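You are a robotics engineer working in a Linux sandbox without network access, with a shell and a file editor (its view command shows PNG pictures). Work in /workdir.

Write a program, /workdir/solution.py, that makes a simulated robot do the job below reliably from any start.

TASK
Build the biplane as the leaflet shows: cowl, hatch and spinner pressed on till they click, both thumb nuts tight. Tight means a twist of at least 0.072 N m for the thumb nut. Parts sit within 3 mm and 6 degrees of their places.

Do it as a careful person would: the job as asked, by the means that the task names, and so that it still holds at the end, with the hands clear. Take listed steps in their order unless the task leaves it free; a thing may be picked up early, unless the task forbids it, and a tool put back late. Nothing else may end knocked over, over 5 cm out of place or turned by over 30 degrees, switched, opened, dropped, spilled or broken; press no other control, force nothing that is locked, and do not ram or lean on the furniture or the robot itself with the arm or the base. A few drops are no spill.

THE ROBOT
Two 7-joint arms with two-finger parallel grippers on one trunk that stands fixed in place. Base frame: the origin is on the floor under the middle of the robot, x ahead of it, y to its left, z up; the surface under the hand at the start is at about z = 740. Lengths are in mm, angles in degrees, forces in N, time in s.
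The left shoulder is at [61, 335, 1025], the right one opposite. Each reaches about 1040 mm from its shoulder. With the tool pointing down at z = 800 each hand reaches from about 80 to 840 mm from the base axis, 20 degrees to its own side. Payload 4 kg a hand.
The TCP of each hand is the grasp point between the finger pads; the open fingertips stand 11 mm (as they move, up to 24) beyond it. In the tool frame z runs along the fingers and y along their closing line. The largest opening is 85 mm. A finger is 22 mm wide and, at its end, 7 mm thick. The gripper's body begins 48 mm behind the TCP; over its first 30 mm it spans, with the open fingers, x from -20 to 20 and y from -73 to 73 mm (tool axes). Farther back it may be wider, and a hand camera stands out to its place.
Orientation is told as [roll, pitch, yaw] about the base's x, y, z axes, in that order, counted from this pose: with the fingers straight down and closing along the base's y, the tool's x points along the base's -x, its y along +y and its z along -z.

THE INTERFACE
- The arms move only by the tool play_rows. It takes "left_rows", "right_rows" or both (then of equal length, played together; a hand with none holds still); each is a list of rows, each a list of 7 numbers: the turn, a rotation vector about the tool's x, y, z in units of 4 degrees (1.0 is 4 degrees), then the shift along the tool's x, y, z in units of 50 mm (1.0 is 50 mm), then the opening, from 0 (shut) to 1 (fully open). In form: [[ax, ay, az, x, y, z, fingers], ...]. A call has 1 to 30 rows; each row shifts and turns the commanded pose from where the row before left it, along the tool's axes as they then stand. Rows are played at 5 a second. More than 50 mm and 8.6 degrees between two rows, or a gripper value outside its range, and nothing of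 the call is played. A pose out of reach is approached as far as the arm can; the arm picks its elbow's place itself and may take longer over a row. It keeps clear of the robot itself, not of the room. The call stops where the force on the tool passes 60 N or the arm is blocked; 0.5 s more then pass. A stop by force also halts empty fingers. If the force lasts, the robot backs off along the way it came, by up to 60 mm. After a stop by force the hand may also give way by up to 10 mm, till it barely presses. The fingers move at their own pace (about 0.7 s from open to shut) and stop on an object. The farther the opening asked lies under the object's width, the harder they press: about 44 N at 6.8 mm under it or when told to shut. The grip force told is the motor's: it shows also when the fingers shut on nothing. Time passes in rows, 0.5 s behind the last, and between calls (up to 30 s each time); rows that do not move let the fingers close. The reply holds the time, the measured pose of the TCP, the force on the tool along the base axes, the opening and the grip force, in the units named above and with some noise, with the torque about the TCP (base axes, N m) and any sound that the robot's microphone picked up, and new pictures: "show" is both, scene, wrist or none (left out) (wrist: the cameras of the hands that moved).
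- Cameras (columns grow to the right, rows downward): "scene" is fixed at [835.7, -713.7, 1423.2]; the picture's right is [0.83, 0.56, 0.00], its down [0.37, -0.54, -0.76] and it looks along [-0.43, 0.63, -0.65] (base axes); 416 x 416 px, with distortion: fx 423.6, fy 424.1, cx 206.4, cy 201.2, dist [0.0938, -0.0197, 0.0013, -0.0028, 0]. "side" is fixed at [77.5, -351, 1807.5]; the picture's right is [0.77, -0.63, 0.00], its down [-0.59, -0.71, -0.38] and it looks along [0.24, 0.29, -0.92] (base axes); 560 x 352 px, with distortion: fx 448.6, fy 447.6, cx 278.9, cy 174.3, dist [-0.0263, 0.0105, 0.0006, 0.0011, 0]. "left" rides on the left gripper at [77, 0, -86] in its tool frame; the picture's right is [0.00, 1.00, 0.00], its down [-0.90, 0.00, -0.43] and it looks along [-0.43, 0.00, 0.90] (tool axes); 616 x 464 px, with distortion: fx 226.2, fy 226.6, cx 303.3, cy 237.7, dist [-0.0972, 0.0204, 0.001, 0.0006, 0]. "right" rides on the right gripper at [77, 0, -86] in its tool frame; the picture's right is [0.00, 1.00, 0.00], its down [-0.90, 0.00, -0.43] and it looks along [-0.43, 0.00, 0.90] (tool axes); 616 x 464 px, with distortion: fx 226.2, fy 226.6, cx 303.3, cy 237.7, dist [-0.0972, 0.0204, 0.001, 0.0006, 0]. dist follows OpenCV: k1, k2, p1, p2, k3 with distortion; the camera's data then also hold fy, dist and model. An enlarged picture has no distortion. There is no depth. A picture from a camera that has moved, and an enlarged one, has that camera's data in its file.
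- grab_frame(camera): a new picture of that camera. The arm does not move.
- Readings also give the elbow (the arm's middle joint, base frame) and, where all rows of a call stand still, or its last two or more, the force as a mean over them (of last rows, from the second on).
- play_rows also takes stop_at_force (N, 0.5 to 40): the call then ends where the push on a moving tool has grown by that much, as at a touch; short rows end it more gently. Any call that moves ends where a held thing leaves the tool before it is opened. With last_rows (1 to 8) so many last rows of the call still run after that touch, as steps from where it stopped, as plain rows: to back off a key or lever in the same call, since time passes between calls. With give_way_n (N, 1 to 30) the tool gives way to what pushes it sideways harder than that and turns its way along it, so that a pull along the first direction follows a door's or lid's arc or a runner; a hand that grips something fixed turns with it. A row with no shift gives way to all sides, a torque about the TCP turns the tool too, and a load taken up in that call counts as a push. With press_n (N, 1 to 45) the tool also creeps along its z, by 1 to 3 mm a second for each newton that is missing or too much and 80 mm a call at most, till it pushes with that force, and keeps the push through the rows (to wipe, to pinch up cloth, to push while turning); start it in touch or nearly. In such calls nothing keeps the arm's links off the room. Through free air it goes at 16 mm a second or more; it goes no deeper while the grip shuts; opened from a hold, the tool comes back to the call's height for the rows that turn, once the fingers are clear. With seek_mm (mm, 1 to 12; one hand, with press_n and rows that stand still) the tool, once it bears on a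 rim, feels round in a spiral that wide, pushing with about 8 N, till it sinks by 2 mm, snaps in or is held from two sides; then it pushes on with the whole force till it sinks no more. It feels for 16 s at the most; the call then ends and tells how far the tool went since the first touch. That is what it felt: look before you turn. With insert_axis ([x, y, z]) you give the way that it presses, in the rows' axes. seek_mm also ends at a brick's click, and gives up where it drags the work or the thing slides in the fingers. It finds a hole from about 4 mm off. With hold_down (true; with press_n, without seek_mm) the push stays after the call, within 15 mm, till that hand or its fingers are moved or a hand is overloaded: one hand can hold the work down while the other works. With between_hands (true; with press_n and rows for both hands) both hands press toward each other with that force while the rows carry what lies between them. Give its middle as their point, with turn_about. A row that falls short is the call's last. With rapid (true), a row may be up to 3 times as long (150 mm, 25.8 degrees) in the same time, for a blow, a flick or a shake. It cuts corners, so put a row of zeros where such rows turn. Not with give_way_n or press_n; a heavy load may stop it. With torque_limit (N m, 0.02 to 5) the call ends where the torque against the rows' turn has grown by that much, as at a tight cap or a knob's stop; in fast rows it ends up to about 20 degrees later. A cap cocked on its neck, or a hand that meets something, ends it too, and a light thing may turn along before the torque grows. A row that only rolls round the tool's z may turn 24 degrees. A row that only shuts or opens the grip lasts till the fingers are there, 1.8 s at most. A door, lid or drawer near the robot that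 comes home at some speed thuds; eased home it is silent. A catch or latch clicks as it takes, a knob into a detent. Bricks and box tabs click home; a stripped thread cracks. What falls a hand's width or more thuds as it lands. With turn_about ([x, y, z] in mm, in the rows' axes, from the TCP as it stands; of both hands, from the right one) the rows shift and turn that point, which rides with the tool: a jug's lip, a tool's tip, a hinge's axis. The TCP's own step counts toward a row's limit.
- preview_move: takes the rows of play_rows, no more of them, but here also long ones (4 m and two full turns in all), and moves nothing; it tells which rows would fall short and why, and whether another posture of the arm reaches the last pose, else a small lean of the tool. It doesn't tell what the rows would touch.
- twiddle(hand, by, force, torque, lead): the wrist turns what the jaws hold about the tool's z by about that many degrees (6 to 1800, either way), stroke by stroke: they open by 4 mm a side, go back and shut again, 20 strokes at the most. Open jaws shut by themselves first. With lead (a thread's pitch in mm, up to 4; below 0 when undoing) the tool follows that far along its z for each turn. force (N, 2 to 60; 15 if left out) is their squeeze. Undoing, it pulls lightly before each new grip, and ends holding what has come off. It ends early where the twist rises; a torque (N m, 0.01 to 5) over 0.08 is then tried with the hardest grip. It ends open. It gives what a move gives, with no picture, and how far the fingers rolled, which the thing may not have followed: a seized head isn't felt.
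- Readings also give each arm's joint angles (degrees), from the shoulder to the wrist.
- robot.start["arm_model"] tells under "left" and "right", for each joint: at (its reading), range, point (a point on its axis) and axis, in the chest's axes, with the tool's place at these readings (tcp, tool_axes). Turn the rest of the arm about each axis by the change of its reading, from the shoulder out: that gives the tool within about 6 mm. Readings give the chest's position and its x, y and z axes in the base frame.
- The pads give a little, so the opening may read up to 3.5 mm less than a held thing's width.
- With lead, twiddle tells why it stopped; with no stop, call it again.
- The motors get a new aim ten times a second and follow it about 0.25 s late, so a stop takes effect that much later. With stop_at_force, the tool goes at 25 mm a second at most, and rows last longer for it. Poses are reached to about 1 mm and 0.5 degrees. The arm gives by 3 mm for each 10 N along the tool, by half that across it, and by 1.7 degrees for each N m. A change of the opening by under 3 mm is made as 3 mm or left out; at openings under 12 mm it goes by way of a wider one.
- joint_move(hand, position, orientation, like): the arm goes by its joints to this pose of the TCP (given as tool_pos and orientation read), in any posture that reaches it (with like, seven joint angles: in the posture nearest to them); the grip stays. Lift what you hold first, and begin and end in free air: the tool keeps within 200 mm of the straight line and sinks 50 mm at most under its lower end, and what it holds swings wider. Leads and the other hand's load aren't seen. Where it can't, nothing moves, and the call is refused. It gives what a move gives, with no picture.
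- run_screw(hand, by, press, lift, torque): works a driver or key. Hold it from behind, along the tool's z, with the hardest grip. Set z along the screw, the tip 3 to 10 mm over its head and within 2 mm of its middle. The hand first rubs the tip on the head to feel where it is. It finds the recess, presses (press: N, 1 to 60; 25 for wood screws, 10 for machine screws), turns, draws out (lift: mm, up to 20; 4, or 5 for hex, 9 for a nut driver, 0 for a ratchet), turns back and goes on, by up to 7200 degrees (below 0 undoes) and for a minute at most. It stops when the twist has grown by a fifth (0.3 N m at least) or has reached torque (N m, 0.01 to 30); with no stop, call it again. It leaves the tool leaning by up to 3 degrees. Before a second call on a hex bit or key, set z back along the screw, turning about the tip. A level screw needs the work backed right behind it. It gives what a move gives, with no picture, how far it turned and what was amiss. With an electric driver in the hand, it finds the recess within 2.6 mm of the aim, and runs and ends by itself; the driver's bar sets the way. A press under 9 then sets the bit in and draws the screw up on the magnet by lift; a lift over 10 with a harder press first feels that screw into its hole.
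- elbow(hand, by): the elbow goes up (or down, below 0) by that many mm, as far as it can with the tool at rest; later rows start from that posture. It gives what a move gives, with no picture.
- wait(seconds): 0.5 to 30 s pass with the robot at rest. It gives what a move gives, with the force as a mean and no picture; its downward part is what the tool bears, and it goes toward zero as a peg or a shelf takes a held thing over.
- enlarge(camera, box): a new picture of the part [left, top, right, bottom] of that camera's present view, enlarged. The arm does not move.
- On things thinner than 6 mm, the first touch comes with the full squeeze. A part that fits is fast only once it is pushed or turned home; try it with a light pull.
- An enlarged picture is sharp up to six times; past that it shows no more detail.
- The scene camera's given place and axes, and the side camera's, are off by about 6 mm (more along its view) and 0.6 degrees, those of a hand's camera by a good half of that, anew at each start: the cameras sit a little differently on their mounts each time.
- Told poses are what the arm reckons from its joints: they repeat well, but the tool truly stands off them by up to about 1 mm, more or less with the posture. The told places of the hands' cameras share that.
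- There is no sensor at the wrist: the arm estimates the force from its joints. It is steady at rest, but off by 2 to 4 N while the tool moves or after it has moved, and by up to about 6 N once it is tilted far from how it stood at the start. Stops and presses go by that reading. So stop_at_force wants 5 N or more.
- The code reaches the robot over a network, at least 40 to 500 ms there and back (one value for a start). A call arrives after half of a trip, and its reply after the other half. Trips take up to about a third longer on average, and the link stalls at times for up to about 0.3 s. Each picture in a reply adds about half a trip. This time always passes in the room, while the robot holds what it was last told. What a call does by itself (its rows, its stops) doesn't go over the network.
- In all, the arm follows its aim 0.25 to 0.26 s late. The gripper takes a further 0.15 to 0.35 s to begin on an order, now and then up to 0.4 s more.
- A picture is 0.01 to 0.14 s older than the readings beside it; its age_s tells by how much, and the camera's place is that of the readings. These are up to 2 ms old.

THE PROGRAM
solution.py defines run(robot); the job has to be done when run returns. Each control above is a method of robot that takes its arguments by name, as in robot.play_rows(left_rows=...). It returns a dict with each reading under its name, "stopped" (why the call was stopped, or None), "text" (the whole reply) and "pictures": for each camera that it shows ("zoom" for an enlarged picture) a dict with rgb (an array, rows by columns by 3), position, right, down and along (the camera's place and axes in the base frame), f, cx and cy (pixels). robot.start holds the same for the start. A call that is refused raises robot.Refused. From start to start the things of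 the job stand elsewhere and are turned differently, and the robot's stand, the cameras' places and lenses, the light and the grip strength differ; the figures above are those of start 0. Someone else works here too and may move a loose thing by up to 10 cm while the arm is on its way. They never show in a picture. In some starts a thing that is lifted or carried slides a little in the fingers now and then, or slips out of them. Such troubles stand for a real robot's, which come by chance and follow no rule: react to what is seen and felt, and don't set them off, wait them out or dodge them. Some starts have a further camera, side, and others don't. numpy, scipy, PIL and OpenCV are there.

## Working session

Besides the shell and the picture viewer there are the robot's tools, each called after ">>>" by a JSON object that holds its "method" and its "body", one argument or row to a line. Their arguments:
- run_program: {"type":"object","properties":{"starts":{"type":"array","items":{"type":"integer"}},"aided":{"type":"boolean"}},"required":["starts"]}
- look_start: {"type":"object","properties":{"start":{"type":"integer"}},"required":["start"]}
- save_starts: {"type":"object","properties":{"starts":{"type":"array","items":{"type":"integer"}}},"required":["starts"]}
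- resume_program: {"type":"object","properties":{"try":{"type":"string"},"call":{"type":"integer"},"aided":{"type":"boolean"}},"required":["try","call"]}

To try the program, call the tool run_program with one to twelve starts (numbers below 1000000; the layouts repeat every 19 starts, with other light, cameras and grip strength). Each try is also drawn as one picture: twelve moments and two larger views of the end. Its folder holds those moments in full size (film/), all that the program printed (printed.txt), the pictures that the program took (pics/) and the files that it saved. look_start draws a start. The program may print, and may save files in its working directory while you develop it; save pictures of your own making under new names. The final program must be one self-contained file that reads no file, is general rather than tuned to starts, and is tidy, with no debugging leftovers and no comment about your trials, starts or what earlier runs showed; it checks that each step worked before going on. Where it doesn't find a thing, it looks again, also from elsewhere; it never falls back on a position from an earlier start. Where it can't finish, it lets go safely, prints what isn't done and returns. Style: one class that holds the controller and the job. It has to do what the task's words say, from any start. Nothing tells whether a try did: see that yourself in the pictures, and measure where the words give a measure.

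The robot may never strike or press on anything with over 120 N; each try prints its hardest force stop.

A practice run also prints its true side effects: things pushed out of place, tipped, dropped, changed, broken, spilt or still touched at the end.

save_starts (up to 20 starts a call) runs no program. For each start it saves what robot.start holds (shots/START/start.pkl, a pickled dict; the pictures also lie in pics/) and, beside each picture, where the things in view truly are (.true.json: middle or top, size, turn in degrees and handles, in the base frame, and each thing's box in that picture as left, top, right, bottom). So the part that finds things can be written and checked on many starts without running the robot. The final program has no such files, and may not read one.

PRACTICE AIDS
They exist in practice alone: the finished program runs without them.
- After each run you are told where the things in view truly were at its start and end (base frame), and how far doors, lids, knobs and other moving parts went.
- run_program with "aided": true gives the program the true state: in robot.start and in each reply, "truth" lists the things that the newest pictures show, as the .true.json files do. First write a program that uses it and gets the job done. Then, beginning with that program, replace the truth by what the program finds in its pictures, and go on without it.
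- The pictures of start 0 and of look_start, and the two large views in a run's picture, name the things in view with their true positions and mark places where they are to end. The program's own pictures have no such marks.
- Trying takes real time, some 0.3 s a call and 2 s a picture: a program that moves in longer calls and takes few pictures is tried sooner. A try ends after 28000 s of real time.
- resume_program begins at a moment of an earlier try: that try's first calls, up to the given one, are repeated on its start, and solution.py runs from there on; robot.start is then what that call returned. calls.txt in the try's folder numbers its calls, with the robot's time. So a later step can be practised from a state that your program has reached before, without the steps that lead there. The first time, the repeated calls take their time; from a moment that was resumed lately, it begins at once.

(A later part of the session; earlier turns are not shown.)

```bash
cd /workdir; sed -n 1,400p src/a_geom.py
```

```text
"""Builds the biplane kit as its leaflet shows.

Every part is found by fitting a model of its edges to the hand cameras' pictures: before it is
gripped, again in the fingers, and once more after it has been let go on the plane.

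Poses are 4 x 4 matrices, lengths are in mm and angles in degrees.  The board's frame has its origin
on the mat under the middle of the two wing studs, x towards the plane's tail and z up.  A part's own
frame has the board's axes when the part sits on the plane.
"""
from collections import namedtuple
from contextlib import suppress
from functools import lru_cache
from itertools import islice, product

import cv2
import numpy as np
from scipy.linalg import null_space
from scipy.ndimage import gaussian_filter1d
from scipy.optimize import least_squares
from scipy.spatial import ConvexHull, Delaunay
from scipy.spatial.transform import Rotation

inv = np.linalg.inv
norm = np.linalg.norm


# ---------------------------------------------------------------------------------------- poses

def frame(x=0.0, y=0.0, z=0.0, yaw=0.0, pitch=0.0, roll=0.0):
    pose = np.eye(4)
    pose[:3, :3] = Rotation.from_euler("xyz", [roll, pitch, yaw], degrees=True).as_matrix()
    pose[:3, 3] = x, y, z
    return pose


def from_step(step):
    """The pose of a shift and a rotation vector, six numbers."""
    pose = np.eye(4)
    pose[:3, :3] = Rotation.from_rotvec(step[3:], degrees=True).as_matrix()
    pose[:3, 3] = step[:3]
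    return pose


def to_step(pose):
    return np.r_[pose[:3, 3], Rotation.from_matrix(pose[:3, :3]).as_rotvec(degrees=True)]


def apply(pose, points):
    return np.asarray(points, float) @ pose[:3, :3].T + pose[:3, 3]


def shifted(pose, shift):
    """The pose moved along the axes of the frame that it is given in."""
    return frame(*shift) @ pose


def raised(pose, height):
    return shifted(pose, (0, 0, height))


def wrap(angle):
    return (angle + 180) % 360 - 180


def heading(pose):
    """The turn of a pose about the vertical, with its lean taken out."""
    return np.degrees(np.arctan2(pose[1, 0] - pose[0, 1], pose[0, 0] + pose[1, 1]))


def levelled(pose):
    return frame(*pose[:3, 3], heading(pose))


def angle_between(a, b):
    return np.degrees(np.arccos(np.clip(np.dot(a, b), -1, 1)))


DOWN = frame(pitch=180)     # the tool with its fingers straight down, closing along y


# --------------------------------------------------------------------------------------- shapes

# edges: sharp edges and printed lines; rounds: point clouds of curved bodies, seen by their
# outlines; bodies, solids: the corners and the face planes of convex bodies, which hide things and are
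# in the hand's way; corners: those of all bodies; points: these and more along the edges; tints: its
# colours, before a "|" those that it is looked for by.
Shape = namedtuple("Shape", "edges rounds bodies solids corners points tints")

# The logarithms of red and of blue over green, less those of the mat.
TINTS = {"mat": (0, 0), "table": (0.08, 0.32), "grey": (0.2, 0.13), "wood": (0.32, -0.12), "gold": (0.33, -0.55),
         "yellow": (0.42, -1.15), "red": (1.05, -0.1), "green": (-0.22, -0.28), "blue": (-0.1, 0.58)}


def shape(edges=(), rounds=(), bodies=(), tints=" ".join(TINTS)):
    solids = [np.unique(ConvexHull(body).equations.round(4), axis=0) for body in bodies]
    edges = np.concatenate(edges) if len(edges) else np.zeros((0, 2, 3))
    along = np.linspace(edges[:, 0], edges[:, 1], 12).reshape(-1, 3)
    return Shape(edges, list(rounds), bodies, solids, np.concatenate(bodies), np.concatenate([*bodies, along]), tints)


def line(points, closed=False):
    points = np.array(points, float)
    segments = np.stack([points, np.roll(points, -1, axis=0)], axis=1)
    return segments if closed else segments[:-1]


def rect(x0, x1, y0, y1, z):
    return line([(x0, y0, z), (x1, y0, z), (x1, y1, z), (x0, y1, z)], True)


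def box(x0, x1, y0, y1, z0, z1):
    return np.array(list(product((x0, x1), (y0, y1), (z0, z1))), float)


def ring(centre, radius, axis=2, count=24):
    angles = (np.arange(count) + 0.5) * 2 * np.pi / count
    points = np.zeros((count, 3))
    points[:, [i for i in range(3) if i != axis]] = np.c_[np.cos(angles), np.sin(angles)]
    return points * radius * (1 + 3.3 / count ** 2) + centre


def circle(centre, radius, axis=2, count=24):
    return line(ring(centre, radius, axis, count), True)


def turned(profile, axis, centre=(0, 0, 0), count=24):
    """A round body from (place along the axis, radius) pairs."""
    return np.concatenate([ring(centre + np.eye(3)[axis] * at, r, axis, count) for at, r in profile])


def prism(outline, axis, low, high):
    """The corners of an outline drawn out along an axis."""
    return np.concatenate([np.insert(np.array(outline, float), axis, at, axis=1) for at in (low, high)])


def prism_edges(outline, axis, low, high):
    near, far = np.split(prism(outline, axis, low, high), 2)
    return np.concatenate([line(near, True), line(far, True), np.stack([near, far], axis=1)])


def mirrored(points):
    """The points and their mirror images in y."""
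    return np.concatenate([points, np.array(points) * (1, -1, 1)])


def both_sides(bodies):
    return bodies + [body * (1, -1, 1) for body in bodies]


def fingertip(width):
    """How far the fingertips stand beyond the TCP at this opening."""
    return 24.3 + 57.15 * (np.sqrt(1 - (width / 114.3 - 0.09) ** 2) - 0.996)


def hand_boxes(width):
    """The gripper at this opening, with its camera and wrist, in the tool's frame."""
    half, tip = width / 2, fingertip(width)
    finger = [(-11, 11, half, half + 7.5, tip - 37.5, tip),
              (-11.5, 11.5, half + 4, half + 13.5, tip - 40, tip - 5),
              (-15, 15, max(half - 4, 0), half + 31, -50, tip - 38),
              (-20, 20, 0, max(half + 32, 62), -95, -48)]
    other = [(x0, x1, -y1, -y0, z0, z1) for x0, x1, y0, y1, z0, z1 in finger]
    return finger + other + [(-56, 40, -40, 40, -170, -80), (64, 101, -24, 24, -120, -79),
                             (-48, 84, -48, 48, -260, -120)]


@lru_cache
def hand_shape(width, count=8):
    """The gripper's shape; with a count of None also that of its camera and wrist."""
    return shape(bodies=[box(*limits) for limits in hand_boxes(width)[:count]])


@lru_cache
def hand_points(width):
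    """Points on the hand's surface, closest together on the fingers."""
    clouds = []
    for limits in hand_boxes(width):
        spacing = 3 if limits[5] > -10 else 8
        axes = [np.linspace(a, b, int((b - a) / spacing) + 2) for a, b in np.reshape(limits, (3, 2))]
        grid = np.stack(np.meshgrid(*axes), axis=-1).reshape(-1, 3)
        clouds.append(grid[((grid == limits[::2]) | (grid == limits[1::2])).any(axis=1)])
    return np.concatenate(clouds)


def hands_apart(one, other, margin=2.5):
    """Whether two hands with these grips on one part can both open."""
    points = apply(one.tool, hand_points(round(one.width) + 10))
    return all(clearance(points, [(hand_shape(round(other.width) + gap, None), other.tool)], 3) >= margin
               for gap in (0, 16))


def points_of(things):
    return np.concatenate([apply(pose, body.points) for body, pose in things])


def hidden(points, eye, things):
    """Which of the points cannot be seen from the eye for the (shape, pose) things."""
    result = np.zeros(len(points), bool)
    for body, pose in things:
        back = inv(pose)
        local = apply(back, points)
        rays = apply(back, eye) - local
        for planes in body.solids:
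            outside = local @ planes[:, :3].T + planes[:, 3] + 0.25
            slope = rays @ planes[:, :3].T
            slope[np.abs(slope) < 1e-9] = 1e-9
            crossing = -outside / slope
            enter = np.where(slope < 0, crossing, 0).max(axis=1)
            leave = np.where(slope > 0, crossing, 1).min(axis=1)
            result |= np.maximum(enter, 0) < np.minimum(leave, 1)
    return result


def clearance(points, things, enough=25.0):
    """The least distance from the points to the (shape, pose) things; below 0 inside one."""
    least = enough
    for body, pose in things:
        local = apply(inv(pose), points)
        near = (local > body.corners.min(axis=0) - enough) & (local < body.corners.max(axis=0) + enough)
        local = local[near.all(axis=1)]
        for planes in body.solids if len(local) else ():
            least = min(least, (local @ planes[:, :3].T + planes[:, 3]).max(axis=1).min())
    return least


# -------------------------------------------------------------------------------------- the kit

def fuselage_shape():
    deck = [(-58, 0), (-58, 15.5), (-62.7, 15.5), (-62.7, 11.8), (-65.9, 11.8), (-65.9, 18.9),
            (95.7, 18.9), (143.2, 12), (182.1, 12), (182.1, 0)]
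    side = [line([(x, y, 60) for x, y in deck]),
            line([(-65.9, 18.9, 60), (-65.9, 18.9, 22), (95.7, 18.9, 22)]),
            line([(-16.9, 19, 25.5), (19.9, 19, 25.5), (19.9, 19, 32.4), (-16.9, 19, 32.4)], True)]
    top = [rect(-53.5, -24.5, -15.5, 15.5, 63), rect(-51.5, -26.5, -10.5, 10.5, 63),
           rect(40.5, 87.5, -15.5, 15.5, 63), rect(43.5, 84.5, -9.5, 9.5, 63),
           rect(-14, 14, -33, 33, 111.8), rect(154.6, 177.6, -2.5, 2.5, 60)]
    pillars = [np.r_[box(x - 2, x + 2, 12, 16, 60, 61), box(at - 2, at + 2, 24, 28, 108, 109)]
               for x, at in ((-15, -9), (24, 9))]
    bodies = [box(-65.9, 95.7, -18.9, 18.9, 22, 60), box(-14, 14, -33, 33, 108.7, 111.8),
              np.r_[box(95, 95.7, -18.9, 18.9, 22, 60), box(143, 143.2, -12, 12, 44, 60)],
              box(143, 182.1, -12, 12, 44, 60), box(-53.5, -24.5, -15.5, 15.5, 60, 63),
              box(40.5, 87.5, -15.5, 15.5, 60, 63), box(152, 182, -8, 8, 0, 44)]
    bodies += both_sides(pillars + [box(-2.5, 2.5, 21.5, 26.5, 111, 128), box(146, 150, 6, 10, 60, 68),
                                    box(-73, -27, 39, 61, 0, 8), box(-68, -32, 44, 56, 0, 36),
                                    np.r_[box(-62, -36, 0, 19, 20, 26), box(-52, -48, 44, 45, 16, 20)]])
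    return shape([mirrored(np.concatenate(side))] + top, bodies=bodies, tints="red wood grey")


def stands_shape():
    bodies = [box(-33, -14.5, 218, 252, 0, 6), box(-47, -33, 228, 242, 0, 5),
              box(-14.5, -4, 330, 340, 0, 36), box(-30, -14.5, 333, 337, 28, 32),
              box(-52, -41, -345, -335, 0, 36), box(-60, -52, -342, -338, 28, 32), box(143, 181, 170, 187, 0, 11)]
    bodies += both_sides([box(82, 112, 127, 143, 0, 8)])
    bodies += [box(x0, x1, y - 6, y + 6, 0, 12) for x0, x1, y in (
        (55, 111, 268), (55, 111, 342), (132, 196, 258), (132, 196, 344), (52, 116, -258),
        (52, 116, -344), (132, 196, -160), (132, 196, -320))]
    return shape(bodies=bodies, tints="wood gold grey")


def block_shape(length, width, height, tints):
    def outline(inset, z):
        return rect(inset - length / 2, length / 2 - inset, inset - width / 2, width / 2 - inset, z)

    foot, waist, top = outline(2, 0), outline(0, 2), outline(0.2, height - 0.25)
    uprights = np.stack([outline(0.15, 2)[:, 0], top[:, 0]], axis=1)
    return shape([foot, waist, top, uprights], [], [np.r_[foot[:, 0], waist[:, 0], top[:, 0]]], tints)


def cover_shape(length, marks, tints, dome=()):
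    half = [(19, 0), (19, 10.4), (17, 14.6), (13, 18)]
    outline = half + [(-y, z) for y, z in half[::-1]]
    ends = -length / 2, length / 2
    edges = prism_edges(outline, 0, *ends)
    edges = edges[~(edges[:, :, 2] == 10.4).all(axis=1)]
    return shape([edges, *marks], [], [prism(outline, 0, *ends), *dome], tints)


def hatch_shape():
    foot = ring((0, 0, 18), np.array([23.1, 11, 0]))
    dome = np.r_[foot, ring((0, 0, 24), np.array([16, 7.5, 0]), count=12), [(0, 0, 27)]]
    return cover_shape(54, [line(foot, True)], "red | grey blue table", [dome])


def cowl_shape():
    return cover_shape(36, [rect(x - 0.8, x + 0.8, -8, 8, 18) for x in (-9, -3, 3, 9)], "grey wood mat")


def motor_shape():
    plate = [(-15, -16), (15, -16), (15, 16), (-15, 16)]
    can = turned([(-9, 11), (-24, 11), (-26, 10)], 0)
    collar = turned([(-26, 5), (-29, 5)], 0)
    shaft = turned([(-29, 2), (-41, 2), (-42, 1.1)], 0, count=12)
    return shape([prism_edges(plate, 0, -4, 0), circle((-26, 0, 0), 10, 0)], [can, collar, shaft],
                 [prism(plate, 0, -4, 0), can, collar, shaft, turned([(-4, 9), (-9, 9)], 0)], "gold wood | yellow grey")


def propeller_shape():
    hub = turned([(0, 6.75), (-8, 6.75)], 0)
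    chords = np.array([(3.7, 8, 3.1), (3.6, 15, 5.4), (2.3, 23, 6.5), (1.4, 31, 5.1), (0.8, 37, 3.4), (0.5, 40, 1.7)])
    blades = [np.r_[chords, chords[::-1] * (-1, 1, -1)] * (1, end, end) - (4, 0, 0) for end in (1, -1)]
    return shape([line(blade) for blade in blades], [hub],
                 [hub, *(np.r_[blade, blade + (0.3, 0, 0)] for blade in blades)], "grey wood")


def spinner_shape():
    cone = turned([(0, 8), (-7.5, 8), (-11.5, 7), (-15, 5), (-17.3, 2.6), (-18.3, 0.6)], 0)
    return shape([circle((0, 0, 0), radius, 0) for radius in (8, 2.3)], [cone], [cone], "yellow | gold grey")


def tailplane_shape():
    half = [(-6, 14), (3.2, 49.2), (5.5, 53.2), (12, 57.6), (18, 58), (27.7, 57.7), (33.4, 52.8),
            (36, 48.4)]
    outline = half + [(x, -y) for x, y in half[::-1]]
    edges = [mirrored(line([(5, y, 5), (34, y, 5)])) for y in (36, 46)]
    for z in (0, 5):
        edges += [line([(x, y, z) for x, y in outline], True), mirrored(circle((0, 8, z), 2.5, count=12)),
                  rect(6.6, 29.4, -2.3, 2.3, z)]
    return shape(edges, [], [prism(outline, 2, 0, 5)], "yellow red | gold grey")


def fin_shape():
    blade = [(-15.6, 0), (-17.8, 1.2), (-18.5, 3.1), (0.8, 43.1), (8, 47.8), (17, 47.8), (24.2, 37.7),
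             (25.1, 14.2), (22.4, 1.8), (20.2, 0)]
    tab = [(11, 0), (11, -9.5), (9.5, -11), (-9.5, -11), (-11, -9.5), (-11, 0)]
    return shape([prism_edges(blade + tab, 1, -2, 2)], [], [prism(blade, 1, -2, 2), prism(tab, 1, -2, 2)],
                 "red | wood grey")


AEROFOIL = [(-24, 3.4), (-22.5, 5.1), (-19, 7), (-13, 8), (8, 8), (21, 5.9), (34.1, 2.4)]


def wing_body(root, tip):
    section = np.array(AEROFOIL + [(34, 0), (-22, 0)])
    stations = [(root, 1), (tip - 17, 1), (tip - 9, 0.93), (tip - 3, 0.7), (tip, 0.3)]
    return np.concatenate([np.insert((section - (3, 3)) * size + (3, 3), 1, y, axis=1)
                           for y, size in stations])


def wing_ribs(places):
    return [line([(x, y, z) for x, z in outline]) for y in places for outline in (AEROFOIL, [(-22, 0), (34, 0)])]


def lower_wing_shape(side):
    flip = np.array([1, side, 1])
    body = prism(AEROFOIL + [(34, 0), (-22, 0)], 1, 0, 114)
    tongue = np.r_[box(-16.5, 19.5, -14.5, 0, 1, 7), box(-15, 18, -16.3, 0, 2.5, 5.5)]
    edges = wing_ribs((0, 99.8, 113.8)) + [line([(x, 0, z), (x, 112, z)]) for x, z in AEROFOIL[::6]]
    edges += [line([(x, 0, z), (x, -14.5, z)]) for x in (-16.5, 19.5) for z in (1, 7)]
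    edges += [rect(-10.2, 10.2, 86.7, 90.9, z) for z in (0, 8)]
    return shape([edge * flip for edge in edges], [],
                 [body * flip, wing_body(0, 131) * flip, tongue * flip], "yellow red wood | gold grey")


def upper_wing_shape():
    half = wing_ribs((134.2, 148.2)) + [line([(x, 0, z), (x, 146, z)]) for x, z in AEROFOIL[::6]]
    for z in (0, 8):
        half += [rect(-10.8, 10.8, 104.8, 111.4, z), circle((0, 24, z), 2.65, count=12)]
    return shape([mirrored(np.concatenate(half))], [], [mirrored(wing_body(0, 165))], "yellow red | gold grey")


def strut_shape():
    foot, head = [(14, 3), (9, 17)], [(9, 64), (14, 78)]
    lower_tab, upper_tab = [(8.5, -7), (10, -4.8), (10, 0)], [(10, 78), (10, 83.5)]
    flange = [(-12, -6), (12, -6), (12, 6), (-12, 6)]
    edges = [line([(end * x, y, z) for x, z in half])
             for half in (foot + head + upper_tab, lower_tab) for end in (1, -1) for y in (-2, 2)]
    edges += [prism_edges(flange, 2, 0, 3), rect(-8.5, 8.5, -0.75, 0.75, 86), rect(-8.5, 8.5, -0.75, 0.75, -7)]
    edges += [line([(x, -2, 78), (x, 2, 78)]) for x in (-14, 14)]
    flares = [prism([(end * x, z) for x, z in half for end in (1, -1)], 1, -2, 2) for half in (foot, head)]
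    return shape(edges, [], [prism(flange, 2, 0, 3), box(-9, 9, -2, 2, -7, 86), *flares], "wood | grey")


def nut_shape():
    knob, boss = turned([(4, 8.7), (13, 8.7)], 2), turned([(0, 7), (4, 7)], 2)
    rims = [circle((0, 0, z), radius) for z, radius in ((0, 3.4), (0, 7), (4, 7), (4, 8.5), (13, 8.5), (13, 2.6))]
    return shape(rims, [knob], [knob, boss], "grey wood")


WRIST = shape(bodies=[box(*limits) for limits in hand_boxes(0)[8:]])
FUSELAGE = fuselage_shape()
STANDS = stands_shape()
TABLE_Z = -12
MAT_HEIGHT = 740.0 - TABLE_Z
# A little under the mat and the table, which the fingertips may brush.
GROUND = shape(bodies=[box(-151, 205, -410, 410, -40, -1.5), box(-900, 900, -900, 900, -60, TABLE_Z - 1.5)])
EASEL = shape([line([(0, -210, 5), (0, 210, 5), (148.5, 210, 262), (148.5, -210, 262)], True)],
              bodies=[prism([(0, 0), (0, 5), (148.5, 262), (300, 0)], 1, -210, 210)])


def beyond_mat(points):
    """How far points in the board's frame lie outside the mat; below 0 on it."""
    return np.maximum(np.abs(points[..., 0] - 27) - 178, np.abs(points[..., 1]) - 410)


# A pair of opposite faces for the pads.  pose: their middle, with y along the closing line; width: how
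# far apart they are; face: half their size in x and z; reach: how far past it the fingertips may go;
# offset: where in x the pads had best have their middle.
Hold = namedtuple("Hold", "pose width face reach offset", defaults=(0,))
# tool: the tool's pose in the part's frame; cost: what speaks against this grip; spare: whether it is on
# another hold than the best.
```

```bash
cd /workdir; sed -n 400,640p src/a_geom.py; cat src/b_motion.py
```

```text
# another hold than the best.
Grip = namedtuple("Grip", "tool width cost spare", defaults=(0, False))


def grips_on(hold):
    """The grips on a hold from every side, with the fingers slid along it and drawn back."""
    spots = np.array(list(product(np.linspace(-1, 1, 15), (0,), np.linspace(-1, 1, 15))))
    spots *= hold.face[0], 0, hold.face[1]
    for flip, lean, slide, back in product((0, 180), range(0, 360, 15), (0, -5, 5, -10, 10), range(0, 16, 2)):
        tips = frame(hold.offset, yaw=flip, pitch=lean) @ frame(slide, 0, back - hold.reach)
        x, _, z = apply(inv(tips), spots).T
        under = (np.abs(x) <= 11) & (z >= 0) & (z <= 37)
        if under.mean() >= min(0.45, 10 / hold.face[0] / hold.face[1]) and z[under].max() >= 3.5:
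            yield Grip(hold.pose @ tips @ DOWN @ frame(z=-fingertip(hold.width)), hold.width, 1.2 * abs(slide) + back)


# stand: where the kit presents the part (None: it lies loose); seat: its place on the plane; onto: the
# thing that takes it; way, depth: the direction in which it goes in, and how far; holds: the first is
# the best to mount it by; alike: the turns after which it is the same; aside: the step from before its
# seat to where it does not hide that; short: how far short of its seat a light push may leave it;
# beyond: how far past its seat that push aims (below 0 where the plane tips before a touch is felt);
# click: the most force to click it on, in N.
Part = namedtuple("Part", "shape stand seat onto way depth holds alike aside short beyond click",
                  defaults=((0, 0, 0), 2.2, 4, 0))
DOWNWARD, AFT = (0, 0, -1), (1, 0, 0)
PITCH, THREAD = 0.8, 4.6    # of the studs, and how far a nut is screwed down them
ONE_WAY, TWO_WAYS, TWO_SIDES = [np.eye(4)], [np.eye(4), frame(yaw=180)], [np.eye(4), frame(roll=180)]


def block(length, width, height, tints, seat):
    holds = [Hold(frame(z=height / 2), width, (length / 2, height / 2), height / 2 - 3),
             Hold(frame(z=height / 2, yaw=90), length, (width / 2, height / 2), height / 2 - 3),
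             Hold(frame(z=height / 2, roll=90), height, (length / 2, width / 2), width / 2 - 3)]
    return Part(block_shape(length, width, height, tints), None, seat, "fuselage", DOWNWARD, 63 - seat[2, 3],
                holds, TWO_WAYS)


def cover(body, length, seat):
    holds = [Hold(frame(z=5.5), 38, (length / 2, 5), 3), Hold(frame(z=8, yaw=90), length, (17, 8), 5)]
    return Part(body, None, seat, "fuselage", DOWNWARD, 14, holds, TWO_WAYS, short=2.9, click=24)


def chord_holds(middle, yaw, apart):
    """The holds across a wing: at its middle, and so far to either side that two hands have room."""
    return [Hold(frame(*middle, yaw) @ frame(aside), 58, (20, 2), 6.2) for aside in (0, -apart, apart)]


def lower_wing(side, stand):
    return Part(lower_wing_shape(side), stand, frame(0, 19 * side, 25.7), "fuselage", (0, -side, 0), 16.5,
                chord_holds((5, 68 * side, 2), -90 * side, 32), ONE_WAY, (-45, 10 * side, 45), short=1.8, beyond=9)


def strut(side):
    return Part(strut_shape(), frame(97, 135 * side, 8), frame(0, 108 * side, 33),
                "left wing" if side > 0 else "right wing", DOWNWARD, 7,
                [Hold(frame(z=55), 4, (9, 20), 13), Hold(frame(z=34, yaw=90), 18, (2, 17), 6)], TWO_WAYS,
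                (40, 0, 15), beyond=-1)


def thumb_nut(side):
    return Part(nut_shape(), None, frame(0, 24 * side, 120), "upper wing", DOWNWARD, 8.5,
                [Hold(frame(z=8), 17.5, (1, 5), 4)], [frame(yaw=yaw) for yaw in range(0, 360, 30)], (30, 0, 0),
                short=THREAD + 2.2, beyond=0)


PARTS = {       # in the leaflet's order
    "battery": block(40, 18, 24, "blue table | grey", frame(64, 0, 49)),
    "receiver": block(24, 20, 20, "green mat | grey", frame(-39, 0, 53)),
    "hatch": cover(hatch_shape(), 54, frame(64, 0, 60)),
    "cowl": cover(cowl_shape(), 36, frame(-39, 0, 60)),
    "motor": Part(motor_shape(), frame(-20.8, 235, 16), frame(-58.3, 0, 44), "fuselage", DOWNWARD, 32,
                  [Hold(frame(-16.5, roll=roll), 22, (7.5, 1), 6, -4.5) for roll in (0, 90)], TWO_SIDES, (32, 0, 20)),
    "propeller": Part(propeller_shape(), frame(-14.8, 335, 30), frame(-87.3, 0, 44), "motor", AFT, 13,
                      [Hold(frame(-4), 80, (1, 2), 7)], TWO_SIDES, short=3),
    "spinner": Part(spinner_shape(), frame(-52.2, -340, 30, pitch=-3.5), frame(-95.3, 0, 44), "motor", AFT, 5,
                    [Hold(frame(-3.75), 16, (3.75, 1), 6, -8.75)], [frame(roll=roll) for roll in range(0, 360, 30)],
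                    short=3, click=19),
    "tailplane": Part(tailplane_shape(), frame(70.5, 305, 12), frame(148, 0, 60), "fuselage", DOWNWARD, 8,
                      [Hold(frame(15, 7 * side, 2.5, 90), 42, (11 - 4 * abs(side), 2.5), 1.5, 8 * side)
                       for side in (0, -1, 1)], ONE_WAY, (42, 0, 0)),
    "fin": Part(fin_shape(), frame(163.2, 178.6, 11), frame(166.3, 0, 66), "tailplane", DOWNWARD, 12,
                [Hold(frame(5, 0, 25), 4, (12, 15), 7), Hold(frame(z=-5, yaw=90, pitch=90), 22, (4.5, 2), 2, 7.5),
                 Hold(frame(z=-2), 4, (10, 8), 5)], ONE_WAY),
    "left wing": lower_wing(1, frame(158.7, 239.3, 12)),
    "right wing": lower_wing(-1, frame(79, -239.2, 12)),
    "left strut": strut(1),
    "right strut": strut(-1),
    "upper wing": Part(upper_wing_shape(), frame(159, -240, 12), frame(0, 0, 112), "fuselage", DOWNWARD, 16.5,
                       chord_holds((5, 0, 2), 90, 45), ONE_WAY, (-62, 35, 0)),
    "left nut": thumb_nut(1),
    "right nut": thumb_nut(-1),
}


def is_nut(name):
    return name.endswith("nut")


def is_flat(name):
    return name.endswith(("wing", "tailplane", "fin", "strut"))


def has_entered(name, short):
    """Whether a part that is so far short of its seat is well inside it.  Sideways the plane has more play."""
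    return short < PARTS[name].depth - (5 if PARTS[name].way == DOWNWARD else 8)


def shape_of(what):
    return PARTS[what].shape if what in PARTS else {"fuselage": FUSELAGE, "easel": EASEL}[what]


def middle_of(name):
    corners = PARTS[name].shape.corners
    return (corners.min(axis=0) + corners.max(axis=0)) / 2


def middle_at(name, pose):
    return apply(pose, middle_of(name))


def size_of(name):
    return 2 * norm(PARTS[name].shape.corners - middle_of(name), axis=1).max()


def turn_between(name, a, b):
    """The least angle between two poses of a part."""
    cosine = max(np.trace((a @ turn)[:3, :3].T @ b[:3, :3]) - 1 for turn in PARTS[name].alike) / 2
    return np.degrees(np.arccos(np.clip(cosine, -1, 1)))


@lru_cache
def grips_of(name):
    """All grips on a part in which the fingers are clear of the rest of it."""
    part, grips = PARTS[name], []
    for rank, hold in enumerate(part.holds):
        fingers = hand_points(round(hold.width) + 3)
        fingers = fingers[fingers[:, 2] > fingertip(hold.width) - 37]
        grips += [grip._replace(cost=grip.cost + 25 * (rank > 0), spare=rank > 0) for grip in grips_on(hold)
                  if clearance(apply(grip.tool, fingers), [(part.shape, np.eye(4))], 1) > 0.5]
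    return grips


def awkwardness(name, up):
    """How far a part with this vertical in its frame lies from the right way up, in degrees; more if it lies
    on a face of its best hold."""
    ups = np.array([up @ turn[:3, :3] for turn in PARTS[name].alike])
    return np.min(angle_between(ups, (0, 0, 1)) + 60 * np.abs(ups @ PARTS[name].holds[0].pose[:3, 1]))


@lru_cache
def centre_of_mass(name):
    cells = np.concatenate([cloud[Delaunay(cloud).simplices] for cloud in PARTS[name].shape.bodies])
    volumes = np.abs(np.linalg.det(cells[:, 1:] - cells[:, :1]))
    hollow = name in ("hatch", "cowl")
    return np.average(cells.mean(axis=1), axis=0, weights=volumes) + (0, 0, 2.5 * hollow)


@lru_cache
def postures(name):
    """The poses in which a part can rest on the plane z = 0, with its centre of mass over the origin."""
    centre = centre_of_mass(name)
    corners = PARTS[name].shape.corners - centre
    faces = ConvexHull(corners).equations
    jolts = ring((0, 0, -np.cos(0.3)), np.sin(0.3))
    normals, found = [], []
    for *normal, offset in sorted(faces, key=lambda face: -face[3] - 8 * np.abs(face[:3]).max()):
        pose = frame(z=-offset)
        pose[:3, :3] = Rotation.align_vectors([DOWNWARD], [normal])[0].as_matrix()
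        stable = (corners @ pose[:3, :3].T @ jolts.T).max(axis=0).min() > -offset - 0.1
        if stable and all(angle_between(normal, known) > 25 for known in normals):
            normals += [turn[:3, :3] @ normal for turn in PARTS[name].alike]
            found.append(pose @ frame(*-centre))
    return found


def toppled(name, ups):
    """The verticals in a part's frame with which it comes to rest when it is let go with these."""
    corners = PARTS[name].shape.corners - centre_of_mass(name)
    for step in np.linspace(0.07, 0.01, 90):
        contacts = corners[(ups @ corners.T).argmin(axis=1)]
        levers = contacts - ups * (contacts * ups).sum(axis=1, keepdims=True)
        ups = ups + step * levers / (norm(levers, axis=1, keepdims=True) + 0.5)
        ups /= norm(ups, axis=1, keepdims=True)
    return ups


def ways_down(name, held, width):
    """The leans of the hand at which it can let go of a part on the plane z = 0, over the origin.  Each
    is told as a cost, which counts how the part falls and how it comes to lie, and the part's pose."""
    ways = []
    for lean in (0, 15, -15, 30, -30, 45):
        tool = frame(pitch=lean) @ DOWN
        pose = tool @ held
        bottom = apply(pose, PARTS[name].shape.corners)[:, 2].min()
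        lowest = min(bottom, apply(tool, hand_shape(round(width), None).corners)[:, 2].min())
        ups = toppled(name, ring((0, 0, 0.99), 0.13, count=6) @ pose[:3, :3])
        fall = angle_between(ups, pose[2, :3]).mean()
        cost = np.mean([awkwardness(name, up) for up in ups]) + fall / 2 + max(0, fall - 30)
        ways.append((cost + 3 * (bottom - lowest) + abs(lean) / 10,
                     shifted(pose, (*-middle_at(name, pose)[:2], -lowest))))
    return ways


def settled(name, pose):
    """The pose of a part at rest with the small lean taken out that only the fit has given it, and for
    a round one with its hold level."""
    if len(PARTS[name].alike) > 2:
        spins = (from_step(to_step(PARTS[name].alike[1]) * share) for share in np.linspace(-0.5, 0.5, 31))
        pose = min((pose @ spin for spin in spins), key=lambda each: awkwardness(name, each[2, :3]))
    for posture, turn in product(postures(name), PARTS[name].alike):
        up = pose[:3, :3] @ (posture @ turn)[2, :3]
        if angle_between(up, (0, 0, 1)) < 4:
            change, middle = np.eye(4), frame(*middle_at(name, pose))
            change[:3, :3] = Rotation.align_vectors([(0, 0, 1)], [up])[0].as_matrix()
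            return middle @ change @ inv(middle) @ pose
    return pose


# rgb: the picture; camera: its told pose; lens: fx, fy, cx, cy and distortion; tool, width: its hand
# then; hands: the (shape, pose) of both hands and what they held.
View = namedtuple("View", "hand rgb camera lens tool width hands")
# score: the share of the model's edge points that the pictures show; support: how many more they show
# than not; doubt: how far off it may be sideways.
Fit = namedtuple("Fit", "pose score support doubt", defaults=(0.0, -np.inf, np.inf))
# pose, target: the part's pose before and after; gap: how much wider than it the fingers come down.
Plan = namedtuple("Plan", "grip pose target gap")
# pose: the part's pose in the tool's frame; width: the opening at which the fingers stopped on it.
Load = namedtuple("Load", "name pose width")

HANDS = {"left": 1, "right": -1}
FULL_OPENING = 85.0
GOOD_FIT = 0.58
TOUCH = 6           # N
TIGHT = 0.14        # N m: twice what is asked, as the wrist feels it only roughly
USUAL_POSTURE = [0, 25, 0, 90, 0, 70, 0]


class BiplaneBuilder:
    """The controller and the job.  A step that goes wrong raises a RuntimeError, and is tried anew."""

    def __init__(self, robot):
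        self.robot = robot
        self.reading = robot.start
        self.aim = {hand: self.tool(hand) for hand in HANDS}
        self.opening = {hand: FULL_OPENING for hand in HANDS}
        self.wide = {hand: robot.start["pictures"][hand] for hand in HANDS}
        self.told_mount = {hand: inv(self.tool(hand)) @ self.camera_pose(self.wide[hand]) for hand in HANDS}
        self.mount_error = {hand: np.eye(4) for hand in HANDS}
        self.board = None       # the board's pose
        self.plane = None       # the same for the fuselage, which has some play on the board
        self.easel = None       # and for the leaflet's easel
        self.poses = {}         # where the parts that are not in a hand were last seen
        self.lost = {}          # where to look first for a part that has been lost sight of
        self.held = {}          # hand: Load
        self.mounted = []
        self.clicked = False    # whether a click has been heard since it was last listened for
        self.fast = False       # whether the part in work has clicked on or got tight
        self.tried = []         # the kinds of the plans and pushes that have been tried on the part in work

    @staticmethod
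    def require(condition, complaint):
        if not condition:
            raise RuntimeError(complaint)

    @staticmethod
    def other(hand):
        return "right" if hand == "left" else "left"

    # ------------------------------------------------------------------------------- moving

    def tool(self, hand):
        roll, pitch, yaw = self.reading[hand + "_orientation"]
        return frame(*self.reading[hand + "_tool_pos"], yaw, pitch, roll) @ DOWN

    def width(self, hand):
        return self.reading[hand + "_grip_width"]

    def force(self, hand):
        return np.array(self.reading[hand + "_ft_force"])

    def note(self, reply):
        self.reading = reply
        self.clicked |= "snap" in (reply.get("heard") or "")

    def wait(self):
        self.note(self.robot.wait(seconds=0.5))

    def rows(self, hand, start, goal, step=40.0, turn=8.0, spin=None):
        """Rows along a straight line, turning by spin about the vertical (the short way if None)."""
        if spin is None:
            spin = wrap(heading(goal @ DOWN) - heading(start @ DOWN))
        lean = to_step(inv(frame(yaw=spin) @ start) @ goal)[3:]
        shift = goal[:3, 3] - start[:3, 3]
        count = int(max(1, np.ceil(norm(shift) / step), np.ceil((abs(spin) + norm(lean)) / turn)))
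        rows, before = [], start
        for share in np.arange(1, count + 1) / count:
            pose = frame(yaw=spin * share) @ start @ from_step(np.r_[0, 0, 0, lean * share])
            pose[:3, 3] = start[:3, 3] + shift * share
            change = to_step(inv(before) @ pose)
            rows.append([*(change[3:] / 4).tolist(), *(change[:3] / 50).tolist(),
                         self.opening[hand] / FULL_OPENING])
            before = pose
        return rows

    def play(self, hand, rows, goal, **options):
        """Plays rows that end at goal; False if the hand was stopped or fell short."""
        for first in range(0, len(rows), 30):
            self.note(self.robot.play_rows(**{hand + "_rows": rows[first:first + 30]}, **options))
            if self.reading["stopped"]:
                break
        miss, stopped = to_step(inv(goal) @ self.tool(hand)), self.reading["stopped"]
        arrived = not stopped and norm(miss[:3]) < 25 and norm(miss[3:]) < 5
        if not arrived:
            self.wait()
        self.aim[hand] = goal if arrived else self.tool(hand)
        if hand in self.held and self.width(hand) < self.held[hand].width / 2:
            name, held, _ = self.held.pop(hand)
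            self.lost[name] = self.landing(middle_at(name, self.tool(hand) @ held), DOWNWARD)
            raise RuntimeError(f"the {name} slipped out of the fingers")
        self.require(options or not stopped or "held thing" in stopped, f"the {hand} arm was {stopped}")
        return arrived

    def move(self, hand, goal, step=40.0, **options):
        start = self.aim[hand]
        if self.play(hand, self.rows(hand, start, goal, step), goal, **options):
            return True
        way = goal[:3, 3] - start[:3, 3]
        if "stop_at_force" in options and norm(way) > 1:
            share = (self.tool(hand)[:3, 3] - start[:3, 3]) @ way / (way @ way)
            self.aim[hand] = shifted(start, way * share)
        return False

    def rest(self, hand):
        """Lets a hand in free air come to rest, and learns from what it misses its aim by."""
        self.wait()
        miss = to_step(inv(self.aim[hand]) @ self.tool(hand))
        near = norm(miss[:3]) < 1.3 and norm(miss[3:]) < 0.6
        self.aim[hand] = self.aim[hand] @ from_step(miss * (0.5 if near else 1))

    def set_fingers(self, hand, width):
        self.opening[hand] = float(np.clip(width, 0, FULL_OPENING))
        self.play(hand, self.rows(hand, self.aim[hand], self.aim[hand]) * 3, self.aim[hand])

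    def reaches(self, hand, legs):
        """Whether the arm can follow these (pose, spin) legs from where it is."""
        rows, start = [], self.aim[hand]
        for goal, spin in legs:
            rows += self.rows(hand, start, goal, 1000, 45, spin)
            start = goal
        try:
            return "fall short" not in self.robot.preview_move(**{hand + "_rows": rows})["text"]
        except self.robot.Refused:
            return False

    def bearing(self, hand, pose):
        """The direction of a pose from the foot of this hand's arm."""
        foot = self.robot.start["arm_model"][hand]["point"][0]
        return np.degrees(np.arctan2(pose[1, 3] - foot[1], pose[0, 3] - foot[0]))

    def roll(self, hand):
        """The last joint's angle as it would be if the arm did not swing its elbow to spare that joint."""
        told, tool = self.reading[hand + "_joint angles"][6], self.aim[hand]
        return told + wrap(180 + HANDS[hand] * (self.bearing(hand, tool) - heading(tool @ DOWN)) - told)

    def spins(self, hand, start, goal, roll):
        """The turns about the vertical that lead to goal, each with the last joint's expected angle."""
        short = wrap(heading(goal @ DOWN) - heading(start @ DOWN))
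        swing = wrap(self.bearing(hand, goal) - self.bearing(hand, start))
        options = [(spin, roll + HANDS[hand] * (swing - spin)) for spin in (short, short - 360, short + 360)]
        options.sort(key=lambda option: max(abs(option[1]), 150) + abs(option[0]) / 12)
        return [option for option in options if abs(option[1]) < 205]

    def safe_height(self, hand, tools=()):
        """The TCP's height at which the hand and its load, as they are now and as they are in these poses,
        pass over everything on the board."""
        corners = hand_shape(0, None).corners
        if hand in self.held:
            name, pose, _ = self.held[hand]
            corners = np.r_[corners, apply(pose, PARTS[name].shape.corners)]
        return self.board[2, 3] + 150 - min((corners @ tool[2, :3]).min() for tool in (self.aim[hand], *tools))

    def routes(self, hand, start, goal, roll):
        """The ways up, across and down to goal: their legs, and the last joint's expected angle."""
        height = self.safe_height(hand, (start, goal))
        above_start = raised(start, max(0, height - start[2, 3]))
        above_goal = raised(goal, max(0, height - goal[2, 3]))
        return [([(above_start, None), (above_goal, spin), (goal, None)], end)
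                for spin, end in self.spins(hand, start, goal, roll)]

    def route(self, hand, goal, then=(), later=None):
        """Legs to goal, from where the poses in then and, by another route, later can be reached too."""
        for legs, roll in self.routes(hand, self.aim[hand], goal, self.roll(hand)):
            near = legs + [(pose, None) for pose in then]
            if self.reaches(hand, near) and (later is None or any(
                    self.reaches(hand, near + more) for more, _ in self.routes(hand, near[-1][0], later, roll))):
                return legs
        return None

    def follow(self, hand, legs):
        rows, start = [], self.aim[hand]
        for goal, spin in legs:
            if spin or not np.allclose(start, goal):
                rows += self.rows(hand, start, goal, spin=spin)
            start = goal
        return self.play(hand, rows, start) if rows else True

    def travel(self, hand, goal, then=()):
        legs = self.route(hand, goal, then)
        return legs is not None and self.follow(hand, legs)

    def wound_up(self, hand):
        """Whether an arm has got into a posture in which its joints are soon at their ends."""
        first, second, third, _, fifth = self.reading[hand + "_joint angles"][:5]
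        return abs(first) > 85 or second < 0 or max(abs(third), abs(fifth)) > 125

    def park(self, hand, unwind=False):
        """Takes a hand out of the other's way, with its camera facing the board's middle, and its arm back to
        the usual posture if need be."""
        side, height = HANDS[hand], self.board[2, 3] + 280
        place = frame(440, self.board[1, 3] / 2 + side * 440, height)
        there = norm((self.aim[hand] - place)[:3, 3]) < 20 or any(
            self.travel(hand, place @ frame(yaw=yaw) @ DOWN) for yaw in (-side * 90, heading(self.aim[hand] @ DOWN)))
        if unwind or not there or self.wound_up(hand):
            self.move(hand, raised(self.aim[hand], max(0, height - self.aim[hand][2, 3])))
            for shift, yaw in product(((0, 0, 0), (90, 0, 90)), (-side * 90, 0, 180)):
                with suppress(self.robot.Refused):
                    self.note(self.robot.joint_move(hand=hand, position=(place[:3, 3] + shift).tolist(),
                                                    orientation=[0, 0, yaw], like=USUAL_POSTURE))
                    self.aim[hand] = self.tool(hand)
                    return
            self.require(there, f"the {hand} arm finds no way aside")
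```

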